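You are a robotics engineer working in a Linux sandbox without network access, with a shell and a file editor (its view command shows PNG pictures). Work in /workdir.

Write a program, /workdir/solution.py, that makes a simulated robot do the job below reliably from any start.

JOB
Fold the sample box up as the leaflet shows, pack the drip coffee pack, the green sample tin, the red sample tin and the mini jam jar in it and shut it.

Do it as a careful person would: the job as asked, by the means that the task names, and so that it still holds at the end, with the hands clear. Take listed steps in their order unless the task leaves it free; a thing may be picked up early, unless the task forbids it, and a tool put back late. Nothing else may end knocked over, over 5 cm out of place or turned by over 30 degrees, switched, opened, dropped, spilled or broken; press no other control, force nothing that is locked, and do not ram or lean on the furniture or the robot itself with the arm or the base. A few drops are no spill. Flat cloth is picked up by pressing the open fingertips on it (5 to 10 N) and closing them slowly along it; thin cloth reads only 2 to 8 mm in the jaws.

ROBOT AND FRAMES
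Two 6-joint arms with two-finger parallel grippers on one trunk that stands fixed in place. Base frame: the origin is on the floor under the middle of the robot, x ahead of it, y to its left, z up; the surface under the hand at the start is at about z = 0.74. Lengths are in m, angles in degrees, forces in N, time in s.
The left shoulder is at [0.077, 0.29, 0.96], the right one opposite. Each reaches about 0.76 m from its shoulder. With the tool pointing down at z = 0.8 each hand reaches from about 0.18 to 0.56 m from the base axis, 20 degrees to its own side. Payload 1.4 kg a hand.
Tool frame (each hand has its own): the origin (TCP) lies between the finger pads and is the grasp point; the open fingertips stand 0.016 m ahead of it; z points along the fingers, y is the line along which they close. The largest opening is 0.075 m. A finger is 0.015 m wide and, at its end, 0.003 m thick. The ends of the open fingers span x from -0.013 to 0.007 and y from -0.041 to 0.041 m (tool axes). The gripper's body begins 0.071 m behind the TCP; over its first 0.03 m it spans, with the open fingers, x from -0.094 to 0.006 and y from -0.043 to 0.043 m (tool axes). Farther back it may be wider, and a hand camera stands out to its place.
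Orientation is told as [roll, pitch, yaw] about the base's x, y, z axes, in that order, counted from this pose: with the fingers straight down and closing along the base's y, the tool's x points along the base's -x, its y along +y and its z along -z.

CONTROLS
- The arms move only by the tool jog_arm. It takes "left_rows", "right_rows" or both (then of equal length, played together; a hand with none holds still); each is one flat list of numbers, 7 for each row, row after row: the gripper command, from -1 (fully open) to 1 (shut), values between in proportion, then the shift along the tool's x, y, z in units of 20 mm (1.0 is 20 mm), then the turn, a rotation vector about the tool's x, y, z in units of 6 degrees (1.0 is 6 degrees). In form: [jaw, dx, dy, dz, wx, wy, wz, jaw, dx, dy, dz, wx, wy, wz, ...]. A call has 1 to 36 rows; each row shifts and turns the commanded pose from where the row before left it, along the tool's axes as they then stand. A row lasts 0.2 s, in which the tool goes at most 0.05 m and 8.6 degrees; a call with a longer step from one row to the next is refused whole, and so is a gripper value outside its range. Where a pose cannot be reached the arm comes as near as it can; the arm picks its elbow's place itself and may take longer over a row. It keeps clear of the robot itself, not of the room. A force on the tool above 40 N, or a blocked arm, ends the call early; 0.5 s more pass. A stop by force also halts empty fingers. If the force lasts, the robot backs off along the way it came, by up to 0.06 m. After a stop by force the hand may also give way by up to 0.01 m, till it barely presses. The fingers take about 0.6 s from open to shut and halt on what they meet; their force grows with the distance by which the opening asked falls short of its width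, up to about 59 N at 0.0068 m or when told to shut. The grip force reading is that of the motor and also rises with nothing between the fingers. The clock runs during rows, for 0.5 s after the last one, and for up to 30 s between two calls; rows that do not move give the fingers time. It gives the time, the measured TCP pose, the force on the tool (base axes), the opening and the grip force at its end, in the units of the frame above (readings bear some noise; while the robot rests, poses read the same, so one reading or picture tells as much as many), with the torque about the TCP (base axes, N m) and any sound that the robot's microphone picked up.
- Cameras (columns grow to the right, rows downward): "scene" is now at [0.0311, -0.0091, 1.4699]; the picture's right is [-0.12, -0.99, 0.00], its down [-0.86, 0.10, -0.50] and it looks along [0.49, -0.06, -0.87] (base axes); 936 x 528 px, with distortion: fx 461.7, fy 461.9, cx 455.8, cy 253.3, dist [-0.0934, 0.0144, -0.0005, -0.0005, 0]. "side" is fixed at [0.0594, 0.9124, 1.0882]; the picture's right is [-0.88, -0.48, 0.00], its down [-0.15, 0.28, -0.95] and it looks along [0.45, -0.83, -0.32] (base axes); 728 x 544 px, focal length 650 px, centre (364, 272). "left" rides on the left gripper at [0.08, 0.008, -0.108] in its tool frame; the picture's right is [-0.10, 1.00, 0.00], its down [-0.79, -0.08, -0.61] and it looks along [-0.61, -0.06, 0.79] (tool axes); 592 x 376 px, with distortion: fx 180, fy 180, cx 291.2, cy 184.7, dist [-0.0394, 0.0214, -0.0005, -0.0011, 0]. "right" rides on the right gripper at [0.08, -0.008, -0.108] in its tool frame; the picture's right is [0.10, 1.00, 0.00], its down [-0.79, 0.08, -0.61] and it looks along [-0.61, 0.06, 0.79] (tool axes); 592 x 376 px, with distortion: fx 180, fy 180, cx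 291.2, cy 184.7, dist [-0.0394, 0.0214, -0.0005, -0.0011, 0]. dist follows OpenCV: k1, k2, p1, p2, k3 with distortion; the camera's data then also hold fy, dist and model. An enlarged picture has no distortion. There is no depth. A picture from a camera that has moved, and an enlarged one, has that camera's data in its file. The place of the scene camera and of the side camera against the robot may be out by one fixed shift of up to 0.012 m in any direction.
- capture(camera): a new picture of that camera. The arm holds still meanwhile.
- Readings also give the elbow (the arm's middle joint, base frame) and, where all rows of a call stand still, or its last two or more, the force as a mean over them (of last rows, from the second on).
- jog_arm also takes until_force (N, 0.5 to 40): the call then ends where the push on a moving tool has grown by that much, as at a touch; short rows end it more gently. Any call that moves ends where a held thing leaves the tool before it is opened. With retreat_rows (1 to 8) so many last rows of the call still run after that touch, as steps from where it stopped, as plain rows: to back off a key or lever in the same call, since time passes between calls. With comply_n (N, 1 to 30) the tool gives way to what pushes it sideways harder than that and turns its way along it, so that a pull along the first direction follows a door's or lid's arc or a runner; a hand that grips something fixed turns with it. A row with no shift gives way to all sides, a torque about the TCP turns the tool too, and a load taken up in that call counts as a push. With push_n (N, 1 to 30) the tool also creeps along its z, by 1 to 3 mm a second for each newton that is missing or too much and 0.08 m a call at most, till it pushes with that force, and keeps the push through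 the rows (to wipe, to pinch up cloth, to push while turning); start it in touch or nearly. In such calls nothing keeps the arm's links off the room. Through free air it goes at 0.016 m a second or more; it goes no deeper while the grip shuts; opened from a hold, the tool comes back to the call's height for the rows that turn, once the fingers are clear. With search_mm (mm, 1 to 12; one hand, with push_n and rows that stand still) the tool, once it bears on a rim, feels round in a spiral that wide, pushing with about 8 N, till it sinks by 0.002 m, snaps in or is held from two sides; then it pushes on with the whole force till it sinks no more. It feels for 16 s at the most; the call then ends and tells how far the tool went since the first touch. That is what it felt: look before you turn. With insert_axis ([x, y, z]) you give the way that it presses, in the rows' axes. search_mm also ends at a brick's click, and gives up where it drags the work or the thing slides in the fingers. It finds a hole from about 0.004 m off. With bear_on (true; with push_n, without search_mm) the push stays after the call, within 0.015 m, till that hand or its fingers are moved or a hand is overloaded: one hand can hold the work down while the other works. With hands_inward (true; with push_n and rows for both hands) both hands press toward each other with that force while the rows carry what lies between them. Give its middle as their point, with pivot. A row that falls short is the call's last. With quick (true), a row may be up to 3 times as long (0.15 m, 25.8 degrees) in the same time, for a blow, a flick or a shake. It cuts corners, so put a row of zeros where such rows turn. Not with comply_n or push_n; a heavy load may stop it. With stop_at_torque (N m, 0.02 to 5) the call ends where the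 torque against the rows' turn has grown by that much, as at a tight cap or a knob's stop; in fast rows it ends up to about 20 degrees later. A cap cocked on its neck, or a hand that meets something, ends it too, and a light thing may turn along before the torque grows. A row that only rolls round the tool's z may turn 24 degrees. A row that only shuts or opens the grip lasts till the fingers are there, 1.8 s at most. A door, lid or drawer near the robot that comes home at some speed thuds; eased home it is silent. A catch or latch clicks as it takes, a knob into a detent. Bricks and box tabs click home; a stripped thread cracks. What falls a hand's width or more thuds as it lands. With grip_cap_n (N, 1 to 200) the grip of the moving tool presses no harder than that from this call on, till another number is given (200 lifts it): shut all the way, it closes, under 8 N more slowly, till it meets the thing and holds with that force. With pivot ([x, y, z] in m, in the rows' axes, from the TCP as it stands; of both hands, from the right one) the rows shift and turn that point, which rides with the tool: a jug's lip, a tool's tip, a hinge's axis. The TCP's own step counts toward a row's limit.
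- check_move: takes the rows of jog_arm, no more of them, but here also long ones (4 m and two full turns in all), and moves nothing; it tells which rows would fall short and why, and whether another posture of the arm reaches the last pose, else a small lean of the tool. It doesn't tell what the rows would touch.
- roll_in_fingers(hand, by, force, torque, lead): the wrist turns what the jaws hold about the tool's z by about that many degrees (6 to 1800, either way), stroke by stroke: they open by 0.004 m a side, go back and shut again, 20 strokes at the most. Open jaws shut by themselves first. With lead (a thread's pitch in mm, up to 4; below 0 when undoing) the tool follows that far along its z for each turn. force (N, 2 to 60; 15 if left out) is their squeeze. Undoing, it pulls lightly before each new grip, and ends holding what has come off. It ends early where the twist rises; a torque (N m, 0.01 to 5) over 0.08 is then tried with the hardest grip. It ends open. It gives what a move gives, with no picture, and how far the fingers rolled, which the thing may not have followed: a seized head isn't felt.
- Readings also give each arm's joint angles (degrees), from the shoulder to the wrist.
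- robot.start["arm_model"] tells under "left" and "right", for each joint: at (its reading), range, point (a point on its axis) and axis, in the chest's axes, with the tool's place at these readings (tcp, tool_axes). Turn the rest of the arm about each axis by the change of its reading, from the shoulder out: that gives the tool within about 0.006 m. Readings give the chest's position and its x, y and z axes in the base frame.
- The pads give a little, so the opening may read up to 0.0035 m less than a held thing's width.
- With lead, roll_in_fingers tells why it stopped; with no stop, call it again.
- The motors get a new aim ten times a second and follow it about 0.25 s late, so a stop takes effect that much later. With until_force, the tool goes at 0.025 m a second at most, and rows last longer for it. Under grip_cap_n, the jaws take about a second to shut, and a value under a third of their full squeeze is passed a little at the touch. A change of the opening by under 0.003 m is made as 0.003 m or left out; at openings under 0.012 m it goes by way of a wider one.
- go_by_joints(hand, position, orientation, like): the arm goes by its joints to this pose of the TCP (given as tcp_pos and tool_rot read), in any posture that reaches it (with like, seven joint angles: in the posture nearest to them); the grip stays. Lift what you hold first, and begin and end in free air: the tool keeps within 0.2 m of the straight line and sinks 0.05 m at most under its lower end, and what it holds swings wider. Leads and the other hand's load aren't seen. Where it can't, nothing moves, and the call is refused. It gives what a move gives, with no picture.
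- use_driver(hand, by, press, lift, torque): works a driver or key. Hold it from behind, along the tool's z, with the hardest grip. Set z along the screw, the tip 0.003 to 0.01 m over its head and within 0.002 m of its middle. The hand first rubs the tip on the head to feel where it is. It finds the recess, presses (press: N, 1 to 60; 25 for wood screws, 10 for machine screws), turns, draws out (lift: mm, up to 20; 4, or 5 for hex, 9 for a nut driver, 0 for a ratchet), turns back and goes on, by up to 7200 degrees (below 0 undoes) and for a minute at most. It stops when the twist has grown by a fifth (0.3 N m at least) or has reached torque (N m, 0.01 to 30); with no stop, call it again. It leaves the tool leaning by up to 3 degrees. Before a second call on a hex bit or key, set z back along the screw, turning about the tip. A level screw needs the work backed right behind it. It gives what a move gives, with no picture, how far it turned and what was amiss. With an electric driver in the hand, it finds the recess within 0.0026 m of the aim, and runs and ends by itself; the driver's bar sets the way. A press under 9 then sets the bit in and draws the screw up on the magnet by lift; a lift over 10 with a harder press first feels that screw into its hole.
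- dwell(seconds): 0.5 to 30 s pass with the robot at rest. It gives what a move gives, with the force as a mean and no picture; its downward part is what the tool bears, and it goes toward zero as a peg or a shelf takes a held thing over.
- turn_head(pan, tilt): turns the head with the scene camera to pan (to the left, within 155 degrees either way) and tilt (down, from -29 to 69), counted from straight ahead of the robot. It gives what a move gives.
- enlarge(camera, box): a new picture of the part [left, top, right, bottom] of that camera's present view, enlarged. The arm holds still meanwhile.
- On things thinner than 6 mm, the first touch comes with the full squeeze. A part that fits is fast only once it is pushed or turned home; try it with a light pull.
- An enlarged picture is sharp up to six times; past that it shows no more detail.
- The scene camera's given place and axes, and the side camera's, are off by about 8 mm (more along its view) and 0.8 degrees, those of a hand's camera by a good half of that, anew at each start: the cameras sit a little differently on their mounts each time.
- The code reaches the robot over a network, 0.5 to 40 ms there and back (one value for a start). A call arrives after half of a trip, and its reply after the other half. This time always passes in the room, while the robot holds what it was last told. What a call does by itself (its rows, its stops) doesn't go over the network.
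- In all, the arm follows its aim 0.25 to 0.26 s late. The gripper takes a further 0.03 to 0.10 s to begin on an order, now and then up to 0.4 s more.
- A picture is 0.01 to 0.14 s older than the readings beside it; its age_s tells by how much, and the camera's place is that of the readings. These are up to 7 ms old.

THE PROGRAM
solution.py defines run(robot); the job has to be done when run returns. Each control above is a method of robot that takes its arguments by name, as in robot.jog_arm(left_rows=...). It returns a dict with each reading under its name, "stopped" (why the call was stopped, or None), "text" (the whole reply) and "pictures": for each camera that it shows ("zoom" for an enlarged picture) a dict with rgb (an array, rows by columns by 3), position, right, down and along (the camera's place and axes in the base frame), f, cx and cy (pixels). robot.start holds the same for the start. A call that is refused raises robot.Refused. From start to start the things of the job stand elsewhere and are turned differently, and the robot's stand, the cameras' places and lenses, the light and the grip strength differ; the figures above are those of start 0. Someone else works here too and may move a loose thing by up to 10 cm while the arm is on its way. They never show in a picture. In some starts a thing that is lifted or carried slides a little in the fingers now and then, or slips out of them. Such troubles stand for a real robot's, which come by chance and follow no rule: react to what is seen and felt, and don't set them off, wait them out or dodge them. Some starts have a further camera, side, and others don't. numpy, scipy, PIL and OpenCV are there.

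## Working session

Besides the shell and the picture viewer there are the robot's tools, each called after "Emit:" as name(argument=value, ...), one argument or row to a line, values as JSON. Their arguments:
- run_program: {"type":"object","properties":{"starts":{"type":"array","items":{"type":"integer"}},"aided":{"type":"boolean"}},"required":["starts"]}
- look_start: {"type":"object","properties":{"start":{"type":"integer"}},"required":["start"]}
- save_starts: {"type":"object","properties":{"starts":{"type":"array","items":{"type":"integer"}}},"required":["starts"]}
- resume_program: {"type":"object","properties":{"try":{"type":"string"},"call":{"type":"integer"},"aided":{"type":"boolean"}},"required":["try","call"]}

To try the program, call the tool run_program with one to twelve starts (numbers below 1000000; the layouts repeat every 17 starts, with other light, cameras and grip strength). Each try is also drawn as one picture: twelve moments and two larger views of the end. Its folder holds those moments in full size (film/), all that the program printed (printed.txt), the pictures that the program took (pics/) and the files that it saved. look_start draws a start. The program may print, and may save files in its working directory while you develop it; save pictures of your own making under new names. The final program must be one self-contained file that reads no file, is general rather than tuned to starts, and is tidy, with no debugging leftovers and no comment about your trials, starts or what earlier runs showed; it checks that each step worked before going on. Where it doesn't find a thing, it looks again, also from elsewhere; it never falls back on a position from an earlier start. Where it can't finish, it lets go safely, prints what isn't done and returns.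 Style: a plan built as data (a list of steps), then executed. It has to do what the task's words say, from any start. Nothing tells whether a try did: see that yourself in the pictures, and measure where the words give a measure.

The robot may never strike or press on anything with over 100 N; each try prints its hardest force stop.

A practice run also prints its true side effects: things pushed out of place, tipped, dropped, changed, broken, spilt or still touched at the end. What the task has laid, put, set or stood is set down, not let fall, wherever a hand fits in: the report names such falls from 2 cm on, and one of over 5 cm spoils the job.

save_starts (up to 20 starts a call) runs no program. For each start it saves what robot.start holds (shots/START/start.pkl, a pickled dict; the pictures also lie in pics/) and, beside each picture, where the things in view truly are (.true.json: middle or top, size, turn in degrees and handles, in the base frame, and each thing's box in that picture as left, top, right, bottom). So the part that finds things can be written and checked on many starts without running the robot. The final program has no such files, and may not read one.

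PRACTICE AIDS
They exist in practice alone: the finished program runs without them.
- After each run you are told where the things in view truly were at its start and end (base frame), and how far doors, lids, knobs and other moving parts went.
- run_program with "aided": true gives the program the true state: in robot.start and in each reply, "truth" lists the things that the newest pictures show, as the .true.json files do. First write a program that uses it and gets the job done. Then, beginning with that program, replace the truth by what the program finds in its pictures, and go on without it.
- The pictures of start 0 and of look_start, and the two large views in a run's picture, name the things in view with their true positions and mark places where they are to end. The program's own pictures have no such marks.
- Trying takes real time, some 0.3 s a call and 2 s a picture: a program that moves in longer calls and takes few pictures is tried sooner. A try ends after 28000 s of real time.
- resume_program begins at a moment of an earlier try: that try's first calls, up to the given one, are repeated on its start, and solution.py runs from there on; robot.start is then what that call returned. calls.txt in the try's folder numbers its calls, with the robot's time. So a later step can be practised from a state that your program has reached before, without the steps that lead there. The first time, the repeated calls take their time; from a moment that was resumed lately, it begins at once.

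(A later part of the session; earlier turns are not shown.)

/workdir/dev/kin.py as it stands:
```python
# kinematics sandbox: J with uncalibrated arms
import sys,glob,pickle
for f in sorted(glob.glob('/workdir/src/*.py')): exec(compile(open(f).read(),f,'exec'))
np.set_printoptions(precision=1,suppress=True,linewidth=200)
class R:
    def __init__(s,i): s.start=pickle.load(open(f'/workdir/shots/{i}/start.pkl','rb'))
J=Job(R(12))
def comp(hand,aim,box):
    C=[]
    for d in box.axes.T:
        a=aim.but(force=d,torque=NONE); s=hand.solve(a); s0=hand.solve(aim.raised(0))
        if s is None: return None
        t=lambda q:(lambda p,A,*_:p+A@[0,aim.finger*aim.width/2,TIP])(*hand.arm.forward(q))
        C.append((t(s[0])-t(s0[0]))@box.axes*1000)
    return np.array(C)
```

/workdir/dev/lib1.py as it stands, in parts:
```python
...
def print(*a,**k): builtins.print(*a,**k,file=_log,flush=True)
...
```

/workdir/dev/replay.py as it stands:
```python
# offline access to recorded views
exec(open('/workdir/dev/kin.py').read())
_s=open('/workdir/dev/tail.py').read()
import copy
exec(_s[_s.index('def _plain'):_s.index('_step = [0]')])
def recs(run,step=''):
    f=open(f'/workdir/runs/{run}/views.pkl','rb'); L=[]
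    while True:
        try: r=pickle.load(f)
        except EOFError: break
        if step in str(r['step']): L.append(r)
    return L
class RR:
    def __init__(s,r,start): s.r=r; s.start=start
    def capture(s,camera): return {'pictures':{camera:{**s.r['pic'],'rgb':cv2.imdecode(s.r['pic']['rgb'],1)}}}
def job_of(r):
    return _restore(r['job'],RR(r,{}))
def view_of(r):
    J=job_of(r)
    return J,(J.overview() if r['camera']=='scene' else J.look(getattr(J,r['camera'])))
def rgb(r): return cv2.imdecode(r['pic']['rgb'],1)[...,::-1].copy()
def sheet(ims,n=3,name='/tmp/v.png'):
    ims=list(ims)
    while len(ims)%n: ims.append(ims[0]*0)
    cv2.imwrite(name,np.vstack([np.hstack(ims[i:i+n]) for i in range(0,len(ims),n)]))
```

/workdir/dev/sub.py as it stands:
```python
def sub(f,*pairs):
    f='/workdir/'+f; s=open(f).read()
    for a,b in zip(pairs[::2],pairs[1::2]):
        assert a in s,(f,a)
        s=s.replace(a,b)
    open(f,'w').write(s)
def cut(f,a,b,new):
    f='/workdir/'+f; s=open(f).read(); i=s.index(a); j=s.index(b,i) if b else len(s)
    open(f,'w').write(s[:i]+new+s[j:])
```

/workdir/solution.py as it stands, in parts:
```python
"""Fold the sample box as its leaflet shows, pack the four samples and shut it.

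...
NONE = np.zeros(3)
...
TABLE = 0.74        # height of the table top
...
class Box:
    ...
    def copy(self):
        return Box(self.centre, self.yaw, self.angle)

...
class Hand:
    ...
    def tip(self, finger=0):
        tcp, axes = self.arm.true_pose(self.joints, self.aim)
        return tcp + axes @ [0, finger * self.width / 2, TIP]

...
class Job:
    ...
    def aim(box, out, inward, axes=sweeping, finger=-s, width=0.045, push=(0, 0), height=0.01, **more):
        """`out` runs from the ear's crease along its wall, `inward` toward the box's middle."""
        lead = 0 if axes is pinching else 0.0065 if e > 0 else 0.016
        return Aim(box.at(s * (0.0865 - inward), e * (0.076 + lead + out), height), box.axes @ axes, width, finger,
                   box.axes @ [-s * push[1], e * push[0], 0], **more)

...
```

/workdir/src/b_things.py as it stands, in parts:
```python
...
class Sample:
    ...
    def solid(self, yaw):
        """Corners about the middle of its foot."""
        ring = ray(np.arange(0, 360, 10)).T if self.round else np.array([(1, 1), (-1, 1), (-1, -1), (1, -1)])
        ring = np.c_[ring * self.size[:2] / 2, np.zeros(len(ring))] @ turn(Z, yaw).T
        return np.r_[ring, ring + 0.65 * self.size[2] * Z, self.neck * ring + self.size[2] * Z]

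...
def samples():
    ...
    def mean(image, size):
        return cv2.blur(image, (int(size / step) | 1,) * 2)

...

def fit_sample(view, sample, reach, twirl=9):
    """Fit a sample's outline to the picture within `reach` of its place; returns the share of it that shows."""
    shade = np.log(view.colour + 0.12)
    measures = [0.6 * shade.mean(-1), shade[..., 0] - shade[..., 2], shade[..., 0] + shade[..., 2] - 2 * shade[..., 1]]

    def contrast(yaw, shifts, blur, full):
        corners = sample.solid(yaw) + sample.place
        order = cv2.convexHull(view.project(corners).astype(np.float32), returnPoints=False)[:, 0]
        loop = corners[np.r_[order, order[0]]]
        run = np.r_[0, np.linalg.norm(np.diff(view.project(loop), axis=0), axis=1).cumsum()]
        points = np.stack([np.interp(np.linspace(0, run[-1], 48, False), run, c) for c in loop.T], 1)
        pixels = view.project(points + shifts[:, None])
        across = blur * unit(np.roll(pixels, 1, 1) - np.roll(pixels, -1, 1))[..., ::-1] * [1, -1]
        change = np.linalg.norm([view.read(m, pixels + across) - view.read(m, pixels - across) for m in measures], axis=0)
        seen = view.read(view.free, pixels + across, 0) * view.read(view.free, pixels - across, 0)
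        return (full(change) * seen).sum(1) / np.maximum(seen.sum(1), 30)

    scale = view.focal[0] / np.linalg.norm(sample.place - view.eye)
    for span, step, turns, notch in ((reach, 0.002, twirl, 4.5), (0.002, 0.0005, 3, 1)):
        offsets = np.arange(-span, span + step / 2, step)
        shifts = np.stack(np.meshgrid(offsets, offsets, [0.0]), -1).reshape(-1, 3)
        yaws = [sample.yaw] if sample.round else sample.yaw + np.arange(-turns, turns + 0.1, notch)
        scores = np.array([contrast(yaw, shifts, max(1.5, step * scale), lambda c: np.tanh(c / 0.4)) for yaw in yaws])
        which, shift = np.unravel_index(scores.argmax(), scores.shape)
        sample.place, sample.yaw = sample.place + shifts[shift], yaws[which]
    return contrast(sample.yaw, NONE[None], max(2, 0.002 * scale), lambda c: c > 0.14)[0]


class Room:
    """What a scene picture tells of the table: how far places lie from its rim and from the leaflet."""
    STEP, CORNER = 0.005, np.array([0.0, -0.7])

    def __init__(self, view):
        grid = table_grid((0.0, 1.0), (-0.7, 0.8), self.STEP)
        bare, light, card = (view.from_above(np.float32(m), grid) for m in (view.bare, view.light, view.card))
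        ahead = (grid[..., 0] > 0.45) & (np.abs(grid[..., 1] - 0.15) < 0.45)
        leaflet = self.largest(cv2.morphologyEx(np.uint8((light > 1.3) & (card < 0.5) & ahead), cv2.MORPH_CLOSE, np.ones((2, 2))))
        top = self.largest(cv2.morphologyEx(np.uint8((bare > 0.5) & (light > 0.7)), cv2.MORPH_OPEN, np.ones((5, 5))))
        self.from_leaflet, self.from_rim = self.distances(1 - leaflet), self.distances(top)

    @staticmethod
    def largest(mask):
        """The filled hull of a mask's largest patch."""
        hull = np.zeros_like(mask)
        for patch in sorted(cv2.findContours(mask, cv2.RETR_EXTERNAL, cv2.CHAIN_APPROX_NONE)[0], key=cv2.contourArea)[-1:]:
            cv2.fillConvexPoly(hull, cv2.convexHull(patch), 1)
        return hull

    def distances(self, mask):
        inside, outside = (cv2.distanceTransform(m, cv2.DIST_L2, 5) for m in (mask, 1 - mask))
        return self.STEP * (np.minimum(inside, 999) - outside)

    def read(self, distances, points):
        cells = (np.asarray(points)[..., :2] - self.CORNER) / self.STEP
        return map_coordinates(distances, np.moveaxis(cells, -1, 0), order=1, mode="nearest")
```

View /tmp/v.png

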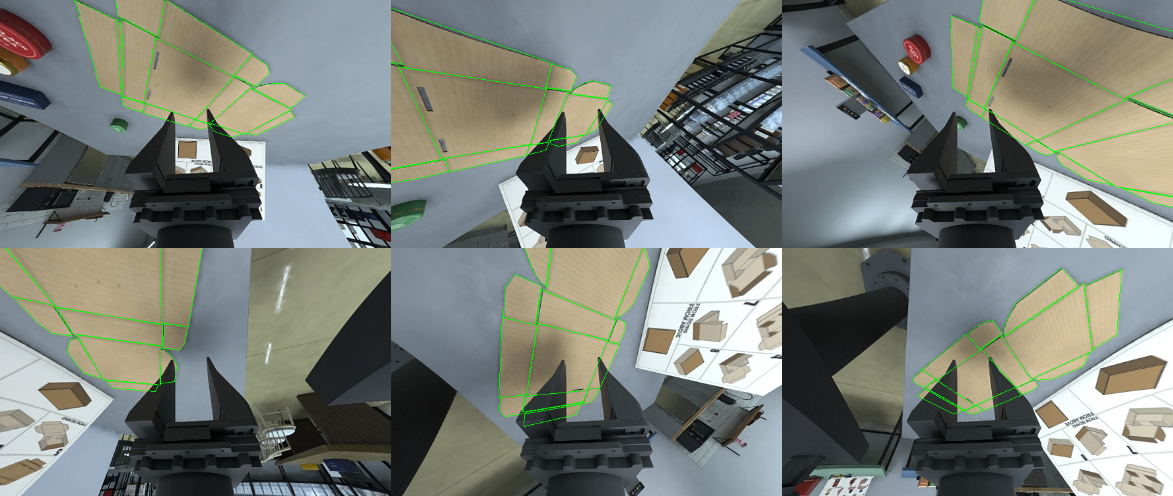

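```bash
cd /workdir && for s in 17 26; do grep -A24 -m1 "fold the right wing" runs/140_start$s/log.txt | cut -c1-120 | awk '/== 18/{exit} {print}'; done; for s in 23; do grep -A14 -m1 "fold the right wall" runs/140_start$s/log.txt | cut -c1-120| awk '/== 7/{exit} {print}'; done; cat runs/140_*/log.txt | grep '!!' | sed 's/^[0-9]* *!! //; s/row [0-9]*//g' | cut -c1-100 | sort | uniq -c | sort -rn | head -24
```

```text
671 == 17 fold the right wing up (call 514, real 922) [0.394 0.067 y-14 t0 L=89 R=90 LFe=90 RFe=90 LBe=93 RBe=94 F=90 T=
674   fit [ 4.1 -1.4] 0 err [-2.2 -1.9] -0.3 RW=5/0 (0.4s)
686   fit [ 2.9 -0.9] -0 err [-1.3 -1.8] -0.6 RW=12/4 (0.4s)
698   fit [ 0.8 -0.4] -0 err [-1.6 -2.2] -0.8 RW=19/16 (0.4s)
718   fit [-2.8 -0.4] 2 err [-1.3 -0.7] -0.2 RW=22/24 (0.4s)
732   fit [-14.2  -2.4] 4 err [-3.5 -1. ] -0.5 RW=25/27 (0.4s)
735   fit [ 0.4 -2.2] -0 err [-3.1 -3.3] -0.7  (0.1s)
745   fit [ 4.3 -0.3] 1 err [-3.7 -3.3] -0.2  (0.1s)
748   fit [0.2 0.1] 0 err [-3.5 -3.2] -0.1 RW=24/27 (0.3s)
759    !! stopped in row 2 (left hand): force 40 N stroke
763   fit [-13.1  -1.1] 4 err [-2.6 -1.3] -0.1 RW=31/33 (0.4s)
783   fit [-0.4 -1. ] 1 err [-2.1 -1.3] -0.5 RW=72/74 (0.4s)
786   fit [-1.4 -0.5] -0 err [-3.5 -1.9] -0.5  (0.1s)
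796   fit [ 4.6 -1.2] 1 err [-2.4 -2.2] -0.5  (0.1s)
799   fit [ 0.6 -0.5] -0 err [-1.8 -2.7] -0.5 RW=71/74 (0.4s)
818   fit [0.7 0.6] 0 err [-1.1 -1.1] -0.4 RW=83/84 (0.4s)
651 == 17 fold the right wing up (call 493, real 886) [0.389 0.052 y-15 t0 L=89 R=89 LFe=90 RFe=90 LBe=93 RBe=94 F=90 T=
654   fit [ 2.4 -1.8] -0 err [0.  7.6] 0.4 RW=1/0 (0.4s)
669   fit [ 2.3 -0.1] -0 err [1.3 7.5] 0.2 RW=17/15 (0.4s)
680    !! stopped in row 7 (left hand): the arm was blocked (hand on something outside) stroke
685   fit [-20.7  -0.1] 3 err [1.6 7.4] 0.1 RW=21/22 (0.4s)
687   fit [ 0.3 -0.5] -0 err [1.9 6.9] 0.0 RW=20/22 (0.4s)
690   fit [-1.   0.3] -0 err [0.9 7.2] -0.1  (0.1s)
699   fit [ 3.7 -3.4] 0 err [2.7 6.6] 0.0  (0.1s)
702   fit [-1.3 -1.1] -0 err [1.4 5.5] -0.1 RW=21/22 (0.4s)
711    !! stopped in row 9 (left hand): the arm was blocked (hand on something outside) stroke
716   fit [-8.1 -1.6] 3 err [2.3 7.9] -0.1 RW=33/34 (0.4s)
732   fit [-16.8  -5.7] 5 err [1.5 9.2] 0.3 RW=39/41 (0.4s)
735   fit [ 0.4 -2.6] -0 err [1.9 6.6] 0.2 RW=39/41 (0.4s)
738   fit [0.5 1.5] 0 err [2.4 8.1] 0.3  (0.5s)
749   fit [ 1.5 -2.9] 0 err [1.5 7.1] 0.0  (0.1s)
752   fit [ 0.3 -0.6] 0 err [1.8 6.5] 0.0 T=75/81 RW=39/41 (0.4s)
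773   fit [-2.4 -0.3] 1 err [2.4 7.2] 0.1 RW=68/71 (0.4s)
794   fit [-1.3  0.1] 0 err [1.2 7.3] 0.2 RW=89/90 (0.4s)
161 == 6 fold the right wall up (call 130, real 201) [0.419 0.163 y11 t0 ]
164   fit [ 3.7 -1.4] 0 err [ 4.  -8.2] -1.0 R=0/0 (0.3s)
177   fit [ 2.9 -0.5] 0 err [ 3.9 -8.8] -0.9 R=11/11 (0.3s)
194   fit [-1.6 -0.4] -0 err [ 3.2 -9.1] -1.1 R=28/29 (0.3s)
215   fit [0.1 0. ] -0 err [ 3.3 -8.1] -1.2 R=70/71 (0.3s)
218   fit [ 0.6 -0.8] -0 err [ 3.9 -8.9] -1.2  (0.1s)
228   fit [2.  3.2] -0 err [ 3.  -7.8] -1.3  (0.1s)
230   fit [ 0.2 -0.3] 0 err [ 3.2 -8.1] -1.3 R=70/71 (0.3s)
252   fit [ 0.2 -0.7] 0 err [ 3.4 -8.8] -1.3 R=79/80 (0.3s)
     19  (: the arm would meet the robot's body take
     18 stopped in  (right hand): the held thing left the tool pinch_front_wall
     18 stopped in  (left hand): the held thing left the tool stroke
     11 stopped in  (left hand): the arm was blocked (hand on something outside) stroke
      9 heard: click, click pinch_front_wall
      5 stopped in  (right hand): force 40 N pinch_front_wall
      4 stopped in  (right hand): force 40 N close_front_wall
      3 refused go_by_joints it found no way there; nothing moved
      2 stopped in  (left hand): force 40 N stroke
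      2 heard: click, click press_front_wall
      2  (: joint 4 at its end (1 is at the shoulder) clear_hands
      1 stopped in  (right hand): the held thing left the tool carry
      1 stopped in  (left hand): force 40 N shift_box
      1  (: the arm would meet the other arm swing_to
      1  (: the arm would meet the other arm hold_down
```

```bash
cd /workdir && python3 - <<'E'
exec(open('/workdir/dev/sub.py').read())
sub('src/b_things.py',
'''    """Fit a sample's outline to the picture within `reach` of its place; returns the share of it that shows."""''',
'''    """Fit a sample's outline to the picture within `reach` of its place; returns the share of it that shows.

    From near by its size also tells its distance, which makes up for an error in the hand's height."""''',
'''    scale = view.focal[0] / np.linalg.norm(sample.place - view.eye)
    for span, step, turns, notch in ((reach, 0.002, twirl, 4.5), (0.002, 0.0005, 3, 1)):
        offsets = np.arange(-span, span + step / 2, step)
        shifts = np.stack(np.meshgrid(offsets, offsets, [0.0]), -1).reshape(-1, 3)
''','''    distance = np.linalg.norm(sample.place - view.eye)
    scale, heights = view.focal[0] / distance, np.arange(-0.012, 0.007, 0.0015) if distance < 0.3 else [0]
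    for span, step, turns, notch, levels in ((reach, 0.002, twirl, 4.5, []), (0.005, 0.001, 2, 2, heights), (0.002, 0.0005, 3, 1, [])):
        offsets, sight = np.arange(-span, span + step / 2, step), sample.place + 0.02 * Z - view.eye
        along = [sight * (TABLE + level - sample.place[2]) / sight[2] for level in levels] or [NONE]
        shifts = (np.stack(np.meshgrid(offsets, offsets, [0.0]), -1).reshape(-1, 1, 3) + along).reshape(-1, 3)
''')
E
cat > /tmp/t6.py <<'E'
exec(open('/workdir/dev/replay.py').read())
import glob,os,time
new=fit_sample
_o=open('runs/140_start17/solution.py').read(); exec(_o[_o.index('def fit_sample'):_o.index('class Room')]); old=fit_sample
rows=[]
for d in sorted(glob.glob('runs/140_*')):
    n=0; last=None
    for r in recs(os.path.basename(d)):
        if 'pic' in r and r['camera']=='right' and ('pack the' in r['step'] or 'clear' in r['step']):
            J=job_of(r); h=J.right
            if h.aim.width>0.07 and (abs(h.aim.tip[2]-0.783)<0.002 or abs(h.aim.tip[2]-0.821)<0.002):
                k=int(np.argmin([np.linalg.norm((s.place-h.aim.tip)[:2]) for s in J.samples])); n+=1
                key=(k,r['step'])
                last=(key,last[1]+1) if last and last[0]==key else (key,1)
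                if last[1]>4: continue
                J,v=view_of(r); s=J.samples[k]; p=s.place.copy(); y=s.yaw; reach=0.008 if h.aim.tip[2]<0.8 else 0.024
                c0=old(v,s,reach); p0=s.place; s.place,s.yaw=p,y; t=time.time(); c1=new(v,s,reach)
                rows.append((d[14:],k,reach,c0,c1,*((s.place-p0)*1000),time.time()-t))
A=np.array(rows,float)
for k in range(4):
  for re in (0.024,0.008):
    a=A[(A[:,1]==k)&(A[:,2]==re)]; print(k,re,len(a),'old',np.percentile(a[:,3],(0,10,50))*100,'new',np.percentile(a[:,4],(0,10,50))*100,'dz',np.percentile(a[:,7],(0,10,50,90,100)),'dxy',np.percentile(np.hypot(a[:,5],a[:,6]),(50,90,100)))
print(A[:,-1].mean()); np.set_printoptions(precision=2); print(A[(A[:,4]<0.85)|(A[:,3]<0.75)][:,:8])
E
python3 /tmp/t6.py
```

```text
0 0.024 23 old [ 85.4  89.6 100. ] new [ 87.5  93.8 100. ] dz [-9.  -7.5 -6.  -4.5 -3. ] dxy [2.2 3.1 3.1]
0 0.008 23 old [ 0.  64.2 87.5] new [ 0.  85.8 97.9] dz [-12.   -8.7  -6.   -3.   -1.5] dxy [2.  4.7 5.8]
1 0.024 24 old [ 20.8 100.  100. ] new [ 16.7 100.  100. ] dz [-9.  -9.  -6.  -4.5 -1.5] dxy [3.1 5.1 9.6]
1 0.008 23 old [ 20.8  72.1 100. ] new [ 20.8 100.  100. ] dz [-12.   -9.   -6.   -4.5  -3. ] dxy [3.7 5.5 6.2]
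2 0.024 21 old [100. 100. 100.] new [100. 100. 100.] dz [-9.  -7.5 -6.  -4.5 -4.5] dxy [2.9 5.4 6. ]
2 0.008 21 old [100. 100. 100.] new [100. 100. 100.] dz [-10.5  -7.5  -6.   -4.5  -3. ] dxy [3.9 5.  7.2]
3 0.024 25 old [ 66.7  87.9 100. ] new [ 89.6  97.9 100. ] dz [-12.  -12.  -10.5  -1.5   0. ] dxy [5.6 7.8 8.8]
3 0.008 23 old [ 83.3  85.8 100. ] new [ 87.5  96.2 100. ] dz [-10.5  -9.   -3.   -1.5   0. ] dxy [3.  4.1 9.4]
0.05606002104086954
[[ 23.     1.     0.02   0.21   0.17   9.23   2.71  -7.5 ]
 [ 24.     0.     0.01   0.     0.     2.93  -4.95 -12.  ]
 [ 24.     0.     0.01   0.63   0.98   4.12   1.9   -7.5 ]
 [ 24.     0.     0.01   0.7    0.96   4.18   2.13  -7.5 ]
 [ 25.     0.     0.01   0.31   0.31   2.51   4.54 -12.  ]
 [ 25.     3.     0.02   0.67   0.94   5.83   1.99 -12.  ]
 [ 25.     3.     0.02   0.73   1.     5.67   4.8  -10.5 ]
 [ 32.     1.     0.01   0.25   0.29   1.06  -1.01  -4.5 ]
 [ 33.     1.     0.01   0.21   0.21   2.96   5.41 -12.  ]
 [ 33.     1.     0.01   0.71   1.     4.46   3.22  -7.5 ]]
```

```bash
cd /workdir && python3 - <<'E'
exec(open('/workdir/dev/sub.py').read())
sub('src/b_things.py',"        corners = sample.solid(yaw) + sample.place\n","        corners = 0.95 * sample.solid(yaw) + sample.place + 0.0007 * Z     # edges are rounded\n",
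"np.arange(-0.012, 0.007, 0.0015)","np.arange(-0.009, 0.007, 0.0015)")
E
python3 /tmp/t6.py | head -9; for s in 23 24 25 32 33; do grep -E " 0\.[0-4][0-9] \[" -A2 runs/140_start$s/log.txt | head -4 | cut -c1-130 | sed "s/^/$s: /"; done
```

```text
0 0.024 23 old [ 85.4  89.6 100. ] new [ 87.5  92.1 100. ] dz [0.  1.5 3.  4.5 6. ] dxy [2.5 3.1 3.7]
0 0.008 23 old [ 0.  64.2 87.5] new [ 0.  85.8 97.9] dz [-4.5 -2.7  1.5  4.5  4.5] dxy [2.6 4.  4.3]
1 0.024 24 old [ 20.8 100.  100. ] new [ 18.8 100.  100. ] dz [-7.5  0.   3.   4.   6. ] dxy [1.2 2.8 7.2]
1 0.008 23 old [ 20.8  72.1 100. ] new [ 20.8 100.  100. ] dz [-6.  -1.5  1.5  3.   4.5] dxy [1.2 3.  5.4]
2 0.024 21 old [100. 100. 100.] new [100. 100. 100.] dz [-1.5  0.   3.   6.   6. ] dxy [1.4 2.5 2.8]
2 0.008 21 old [100. 100. 100.] new [100. 100. 100.] dz [-1.5 -1.5  0.   3.   3. ] dxy [1.1 2.2 3.9]
3 0.024 25 old [ 66.7  87.9 100. ] new [100. 100. 100.] dz [-9.  -9.  -3.   5.4  6. ] dxy [3.8 6.4 6.7]
3 0.008 23 old [ 83.3  85.8 100. ] new [ 87.5  95.8 100. ] dz [-9.  -2.7  1.5  4.5  6. ] dxy [3.7 5.4 8.1]
0.05135193288000555
23: 99   green tin 0.19 [ 439.  -138.5] moved [23.  11.5] err [ 13.  115.5] z0.755 t0
23: 99   green tin 1.00 [422.5 -91.5] moved [ 2.5 11.5] err [ -3.5 162.5] z0.755 t0
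23: 101   green tin 1.00 [422.5 -90.5] moved [0. 1.] err [ -3.5 163.5] z0.755 t0
24: 62   coffee pack 0.00 [ 440. -176.] moved [ 6.  -0.5] err [-3. 87.] z0.754 t0
24: 66   coffee pack 0.79 [ 435.  -269.5] moved [ 1. -3.] err [-8.  -6.5] z0.754 t0
24: 110   green tin 0.77 [525.5 -35.5] moved [ 1. -1.] err [-5.5 -4.5] z0.754 t0
24: --
25: 102   coffee pack 0.27 [271.  -1.] moved [-6.  7.] err [ 18. -36.] z0.754 t0
25: 129   jam jar 0.67 [ 590.5 -130.5] moved [-18. -10.] err [-15.5   4.5] z0.757 t0
25: 129   jam jar 0.40 [ 550.  -132.5] moved [13.  12.5] err [-56.    2.5] z0.757 t0
25: 134   jam jar 0.81 [ 605.  -125.5] moved [-3. -5.] err [-1.   9.5] z0.757 t0
32: 125   green tin 0.25 [530.  -11.5] moved [-10.   -7.5] err [34.  32.5] z0.755 t0
32: 125   green tin 0.71 [496.5 -45.5] moved [1.5 0.5] err [ 0.5 -1.5] z0.755 t0
32: 150 == 5 lay the blank out (call 121, real 186) [0.383 0.217 y26 t0 ]
33: 99   green tin 0.17 [ 520.  -174.5] moved [ 8.  -7.5] err [79.  85.5] z0.755 t0
33: 99   green tin 0.93 [ 561.5 -199. ] moved [ 0.5 -0. ] err [120.5  61. ] z0.755 t0
33: 102   green tin 1.00 [ 572. -205.] moved [10.5 -6. ] err [131.  55.] z0.755 t0
```

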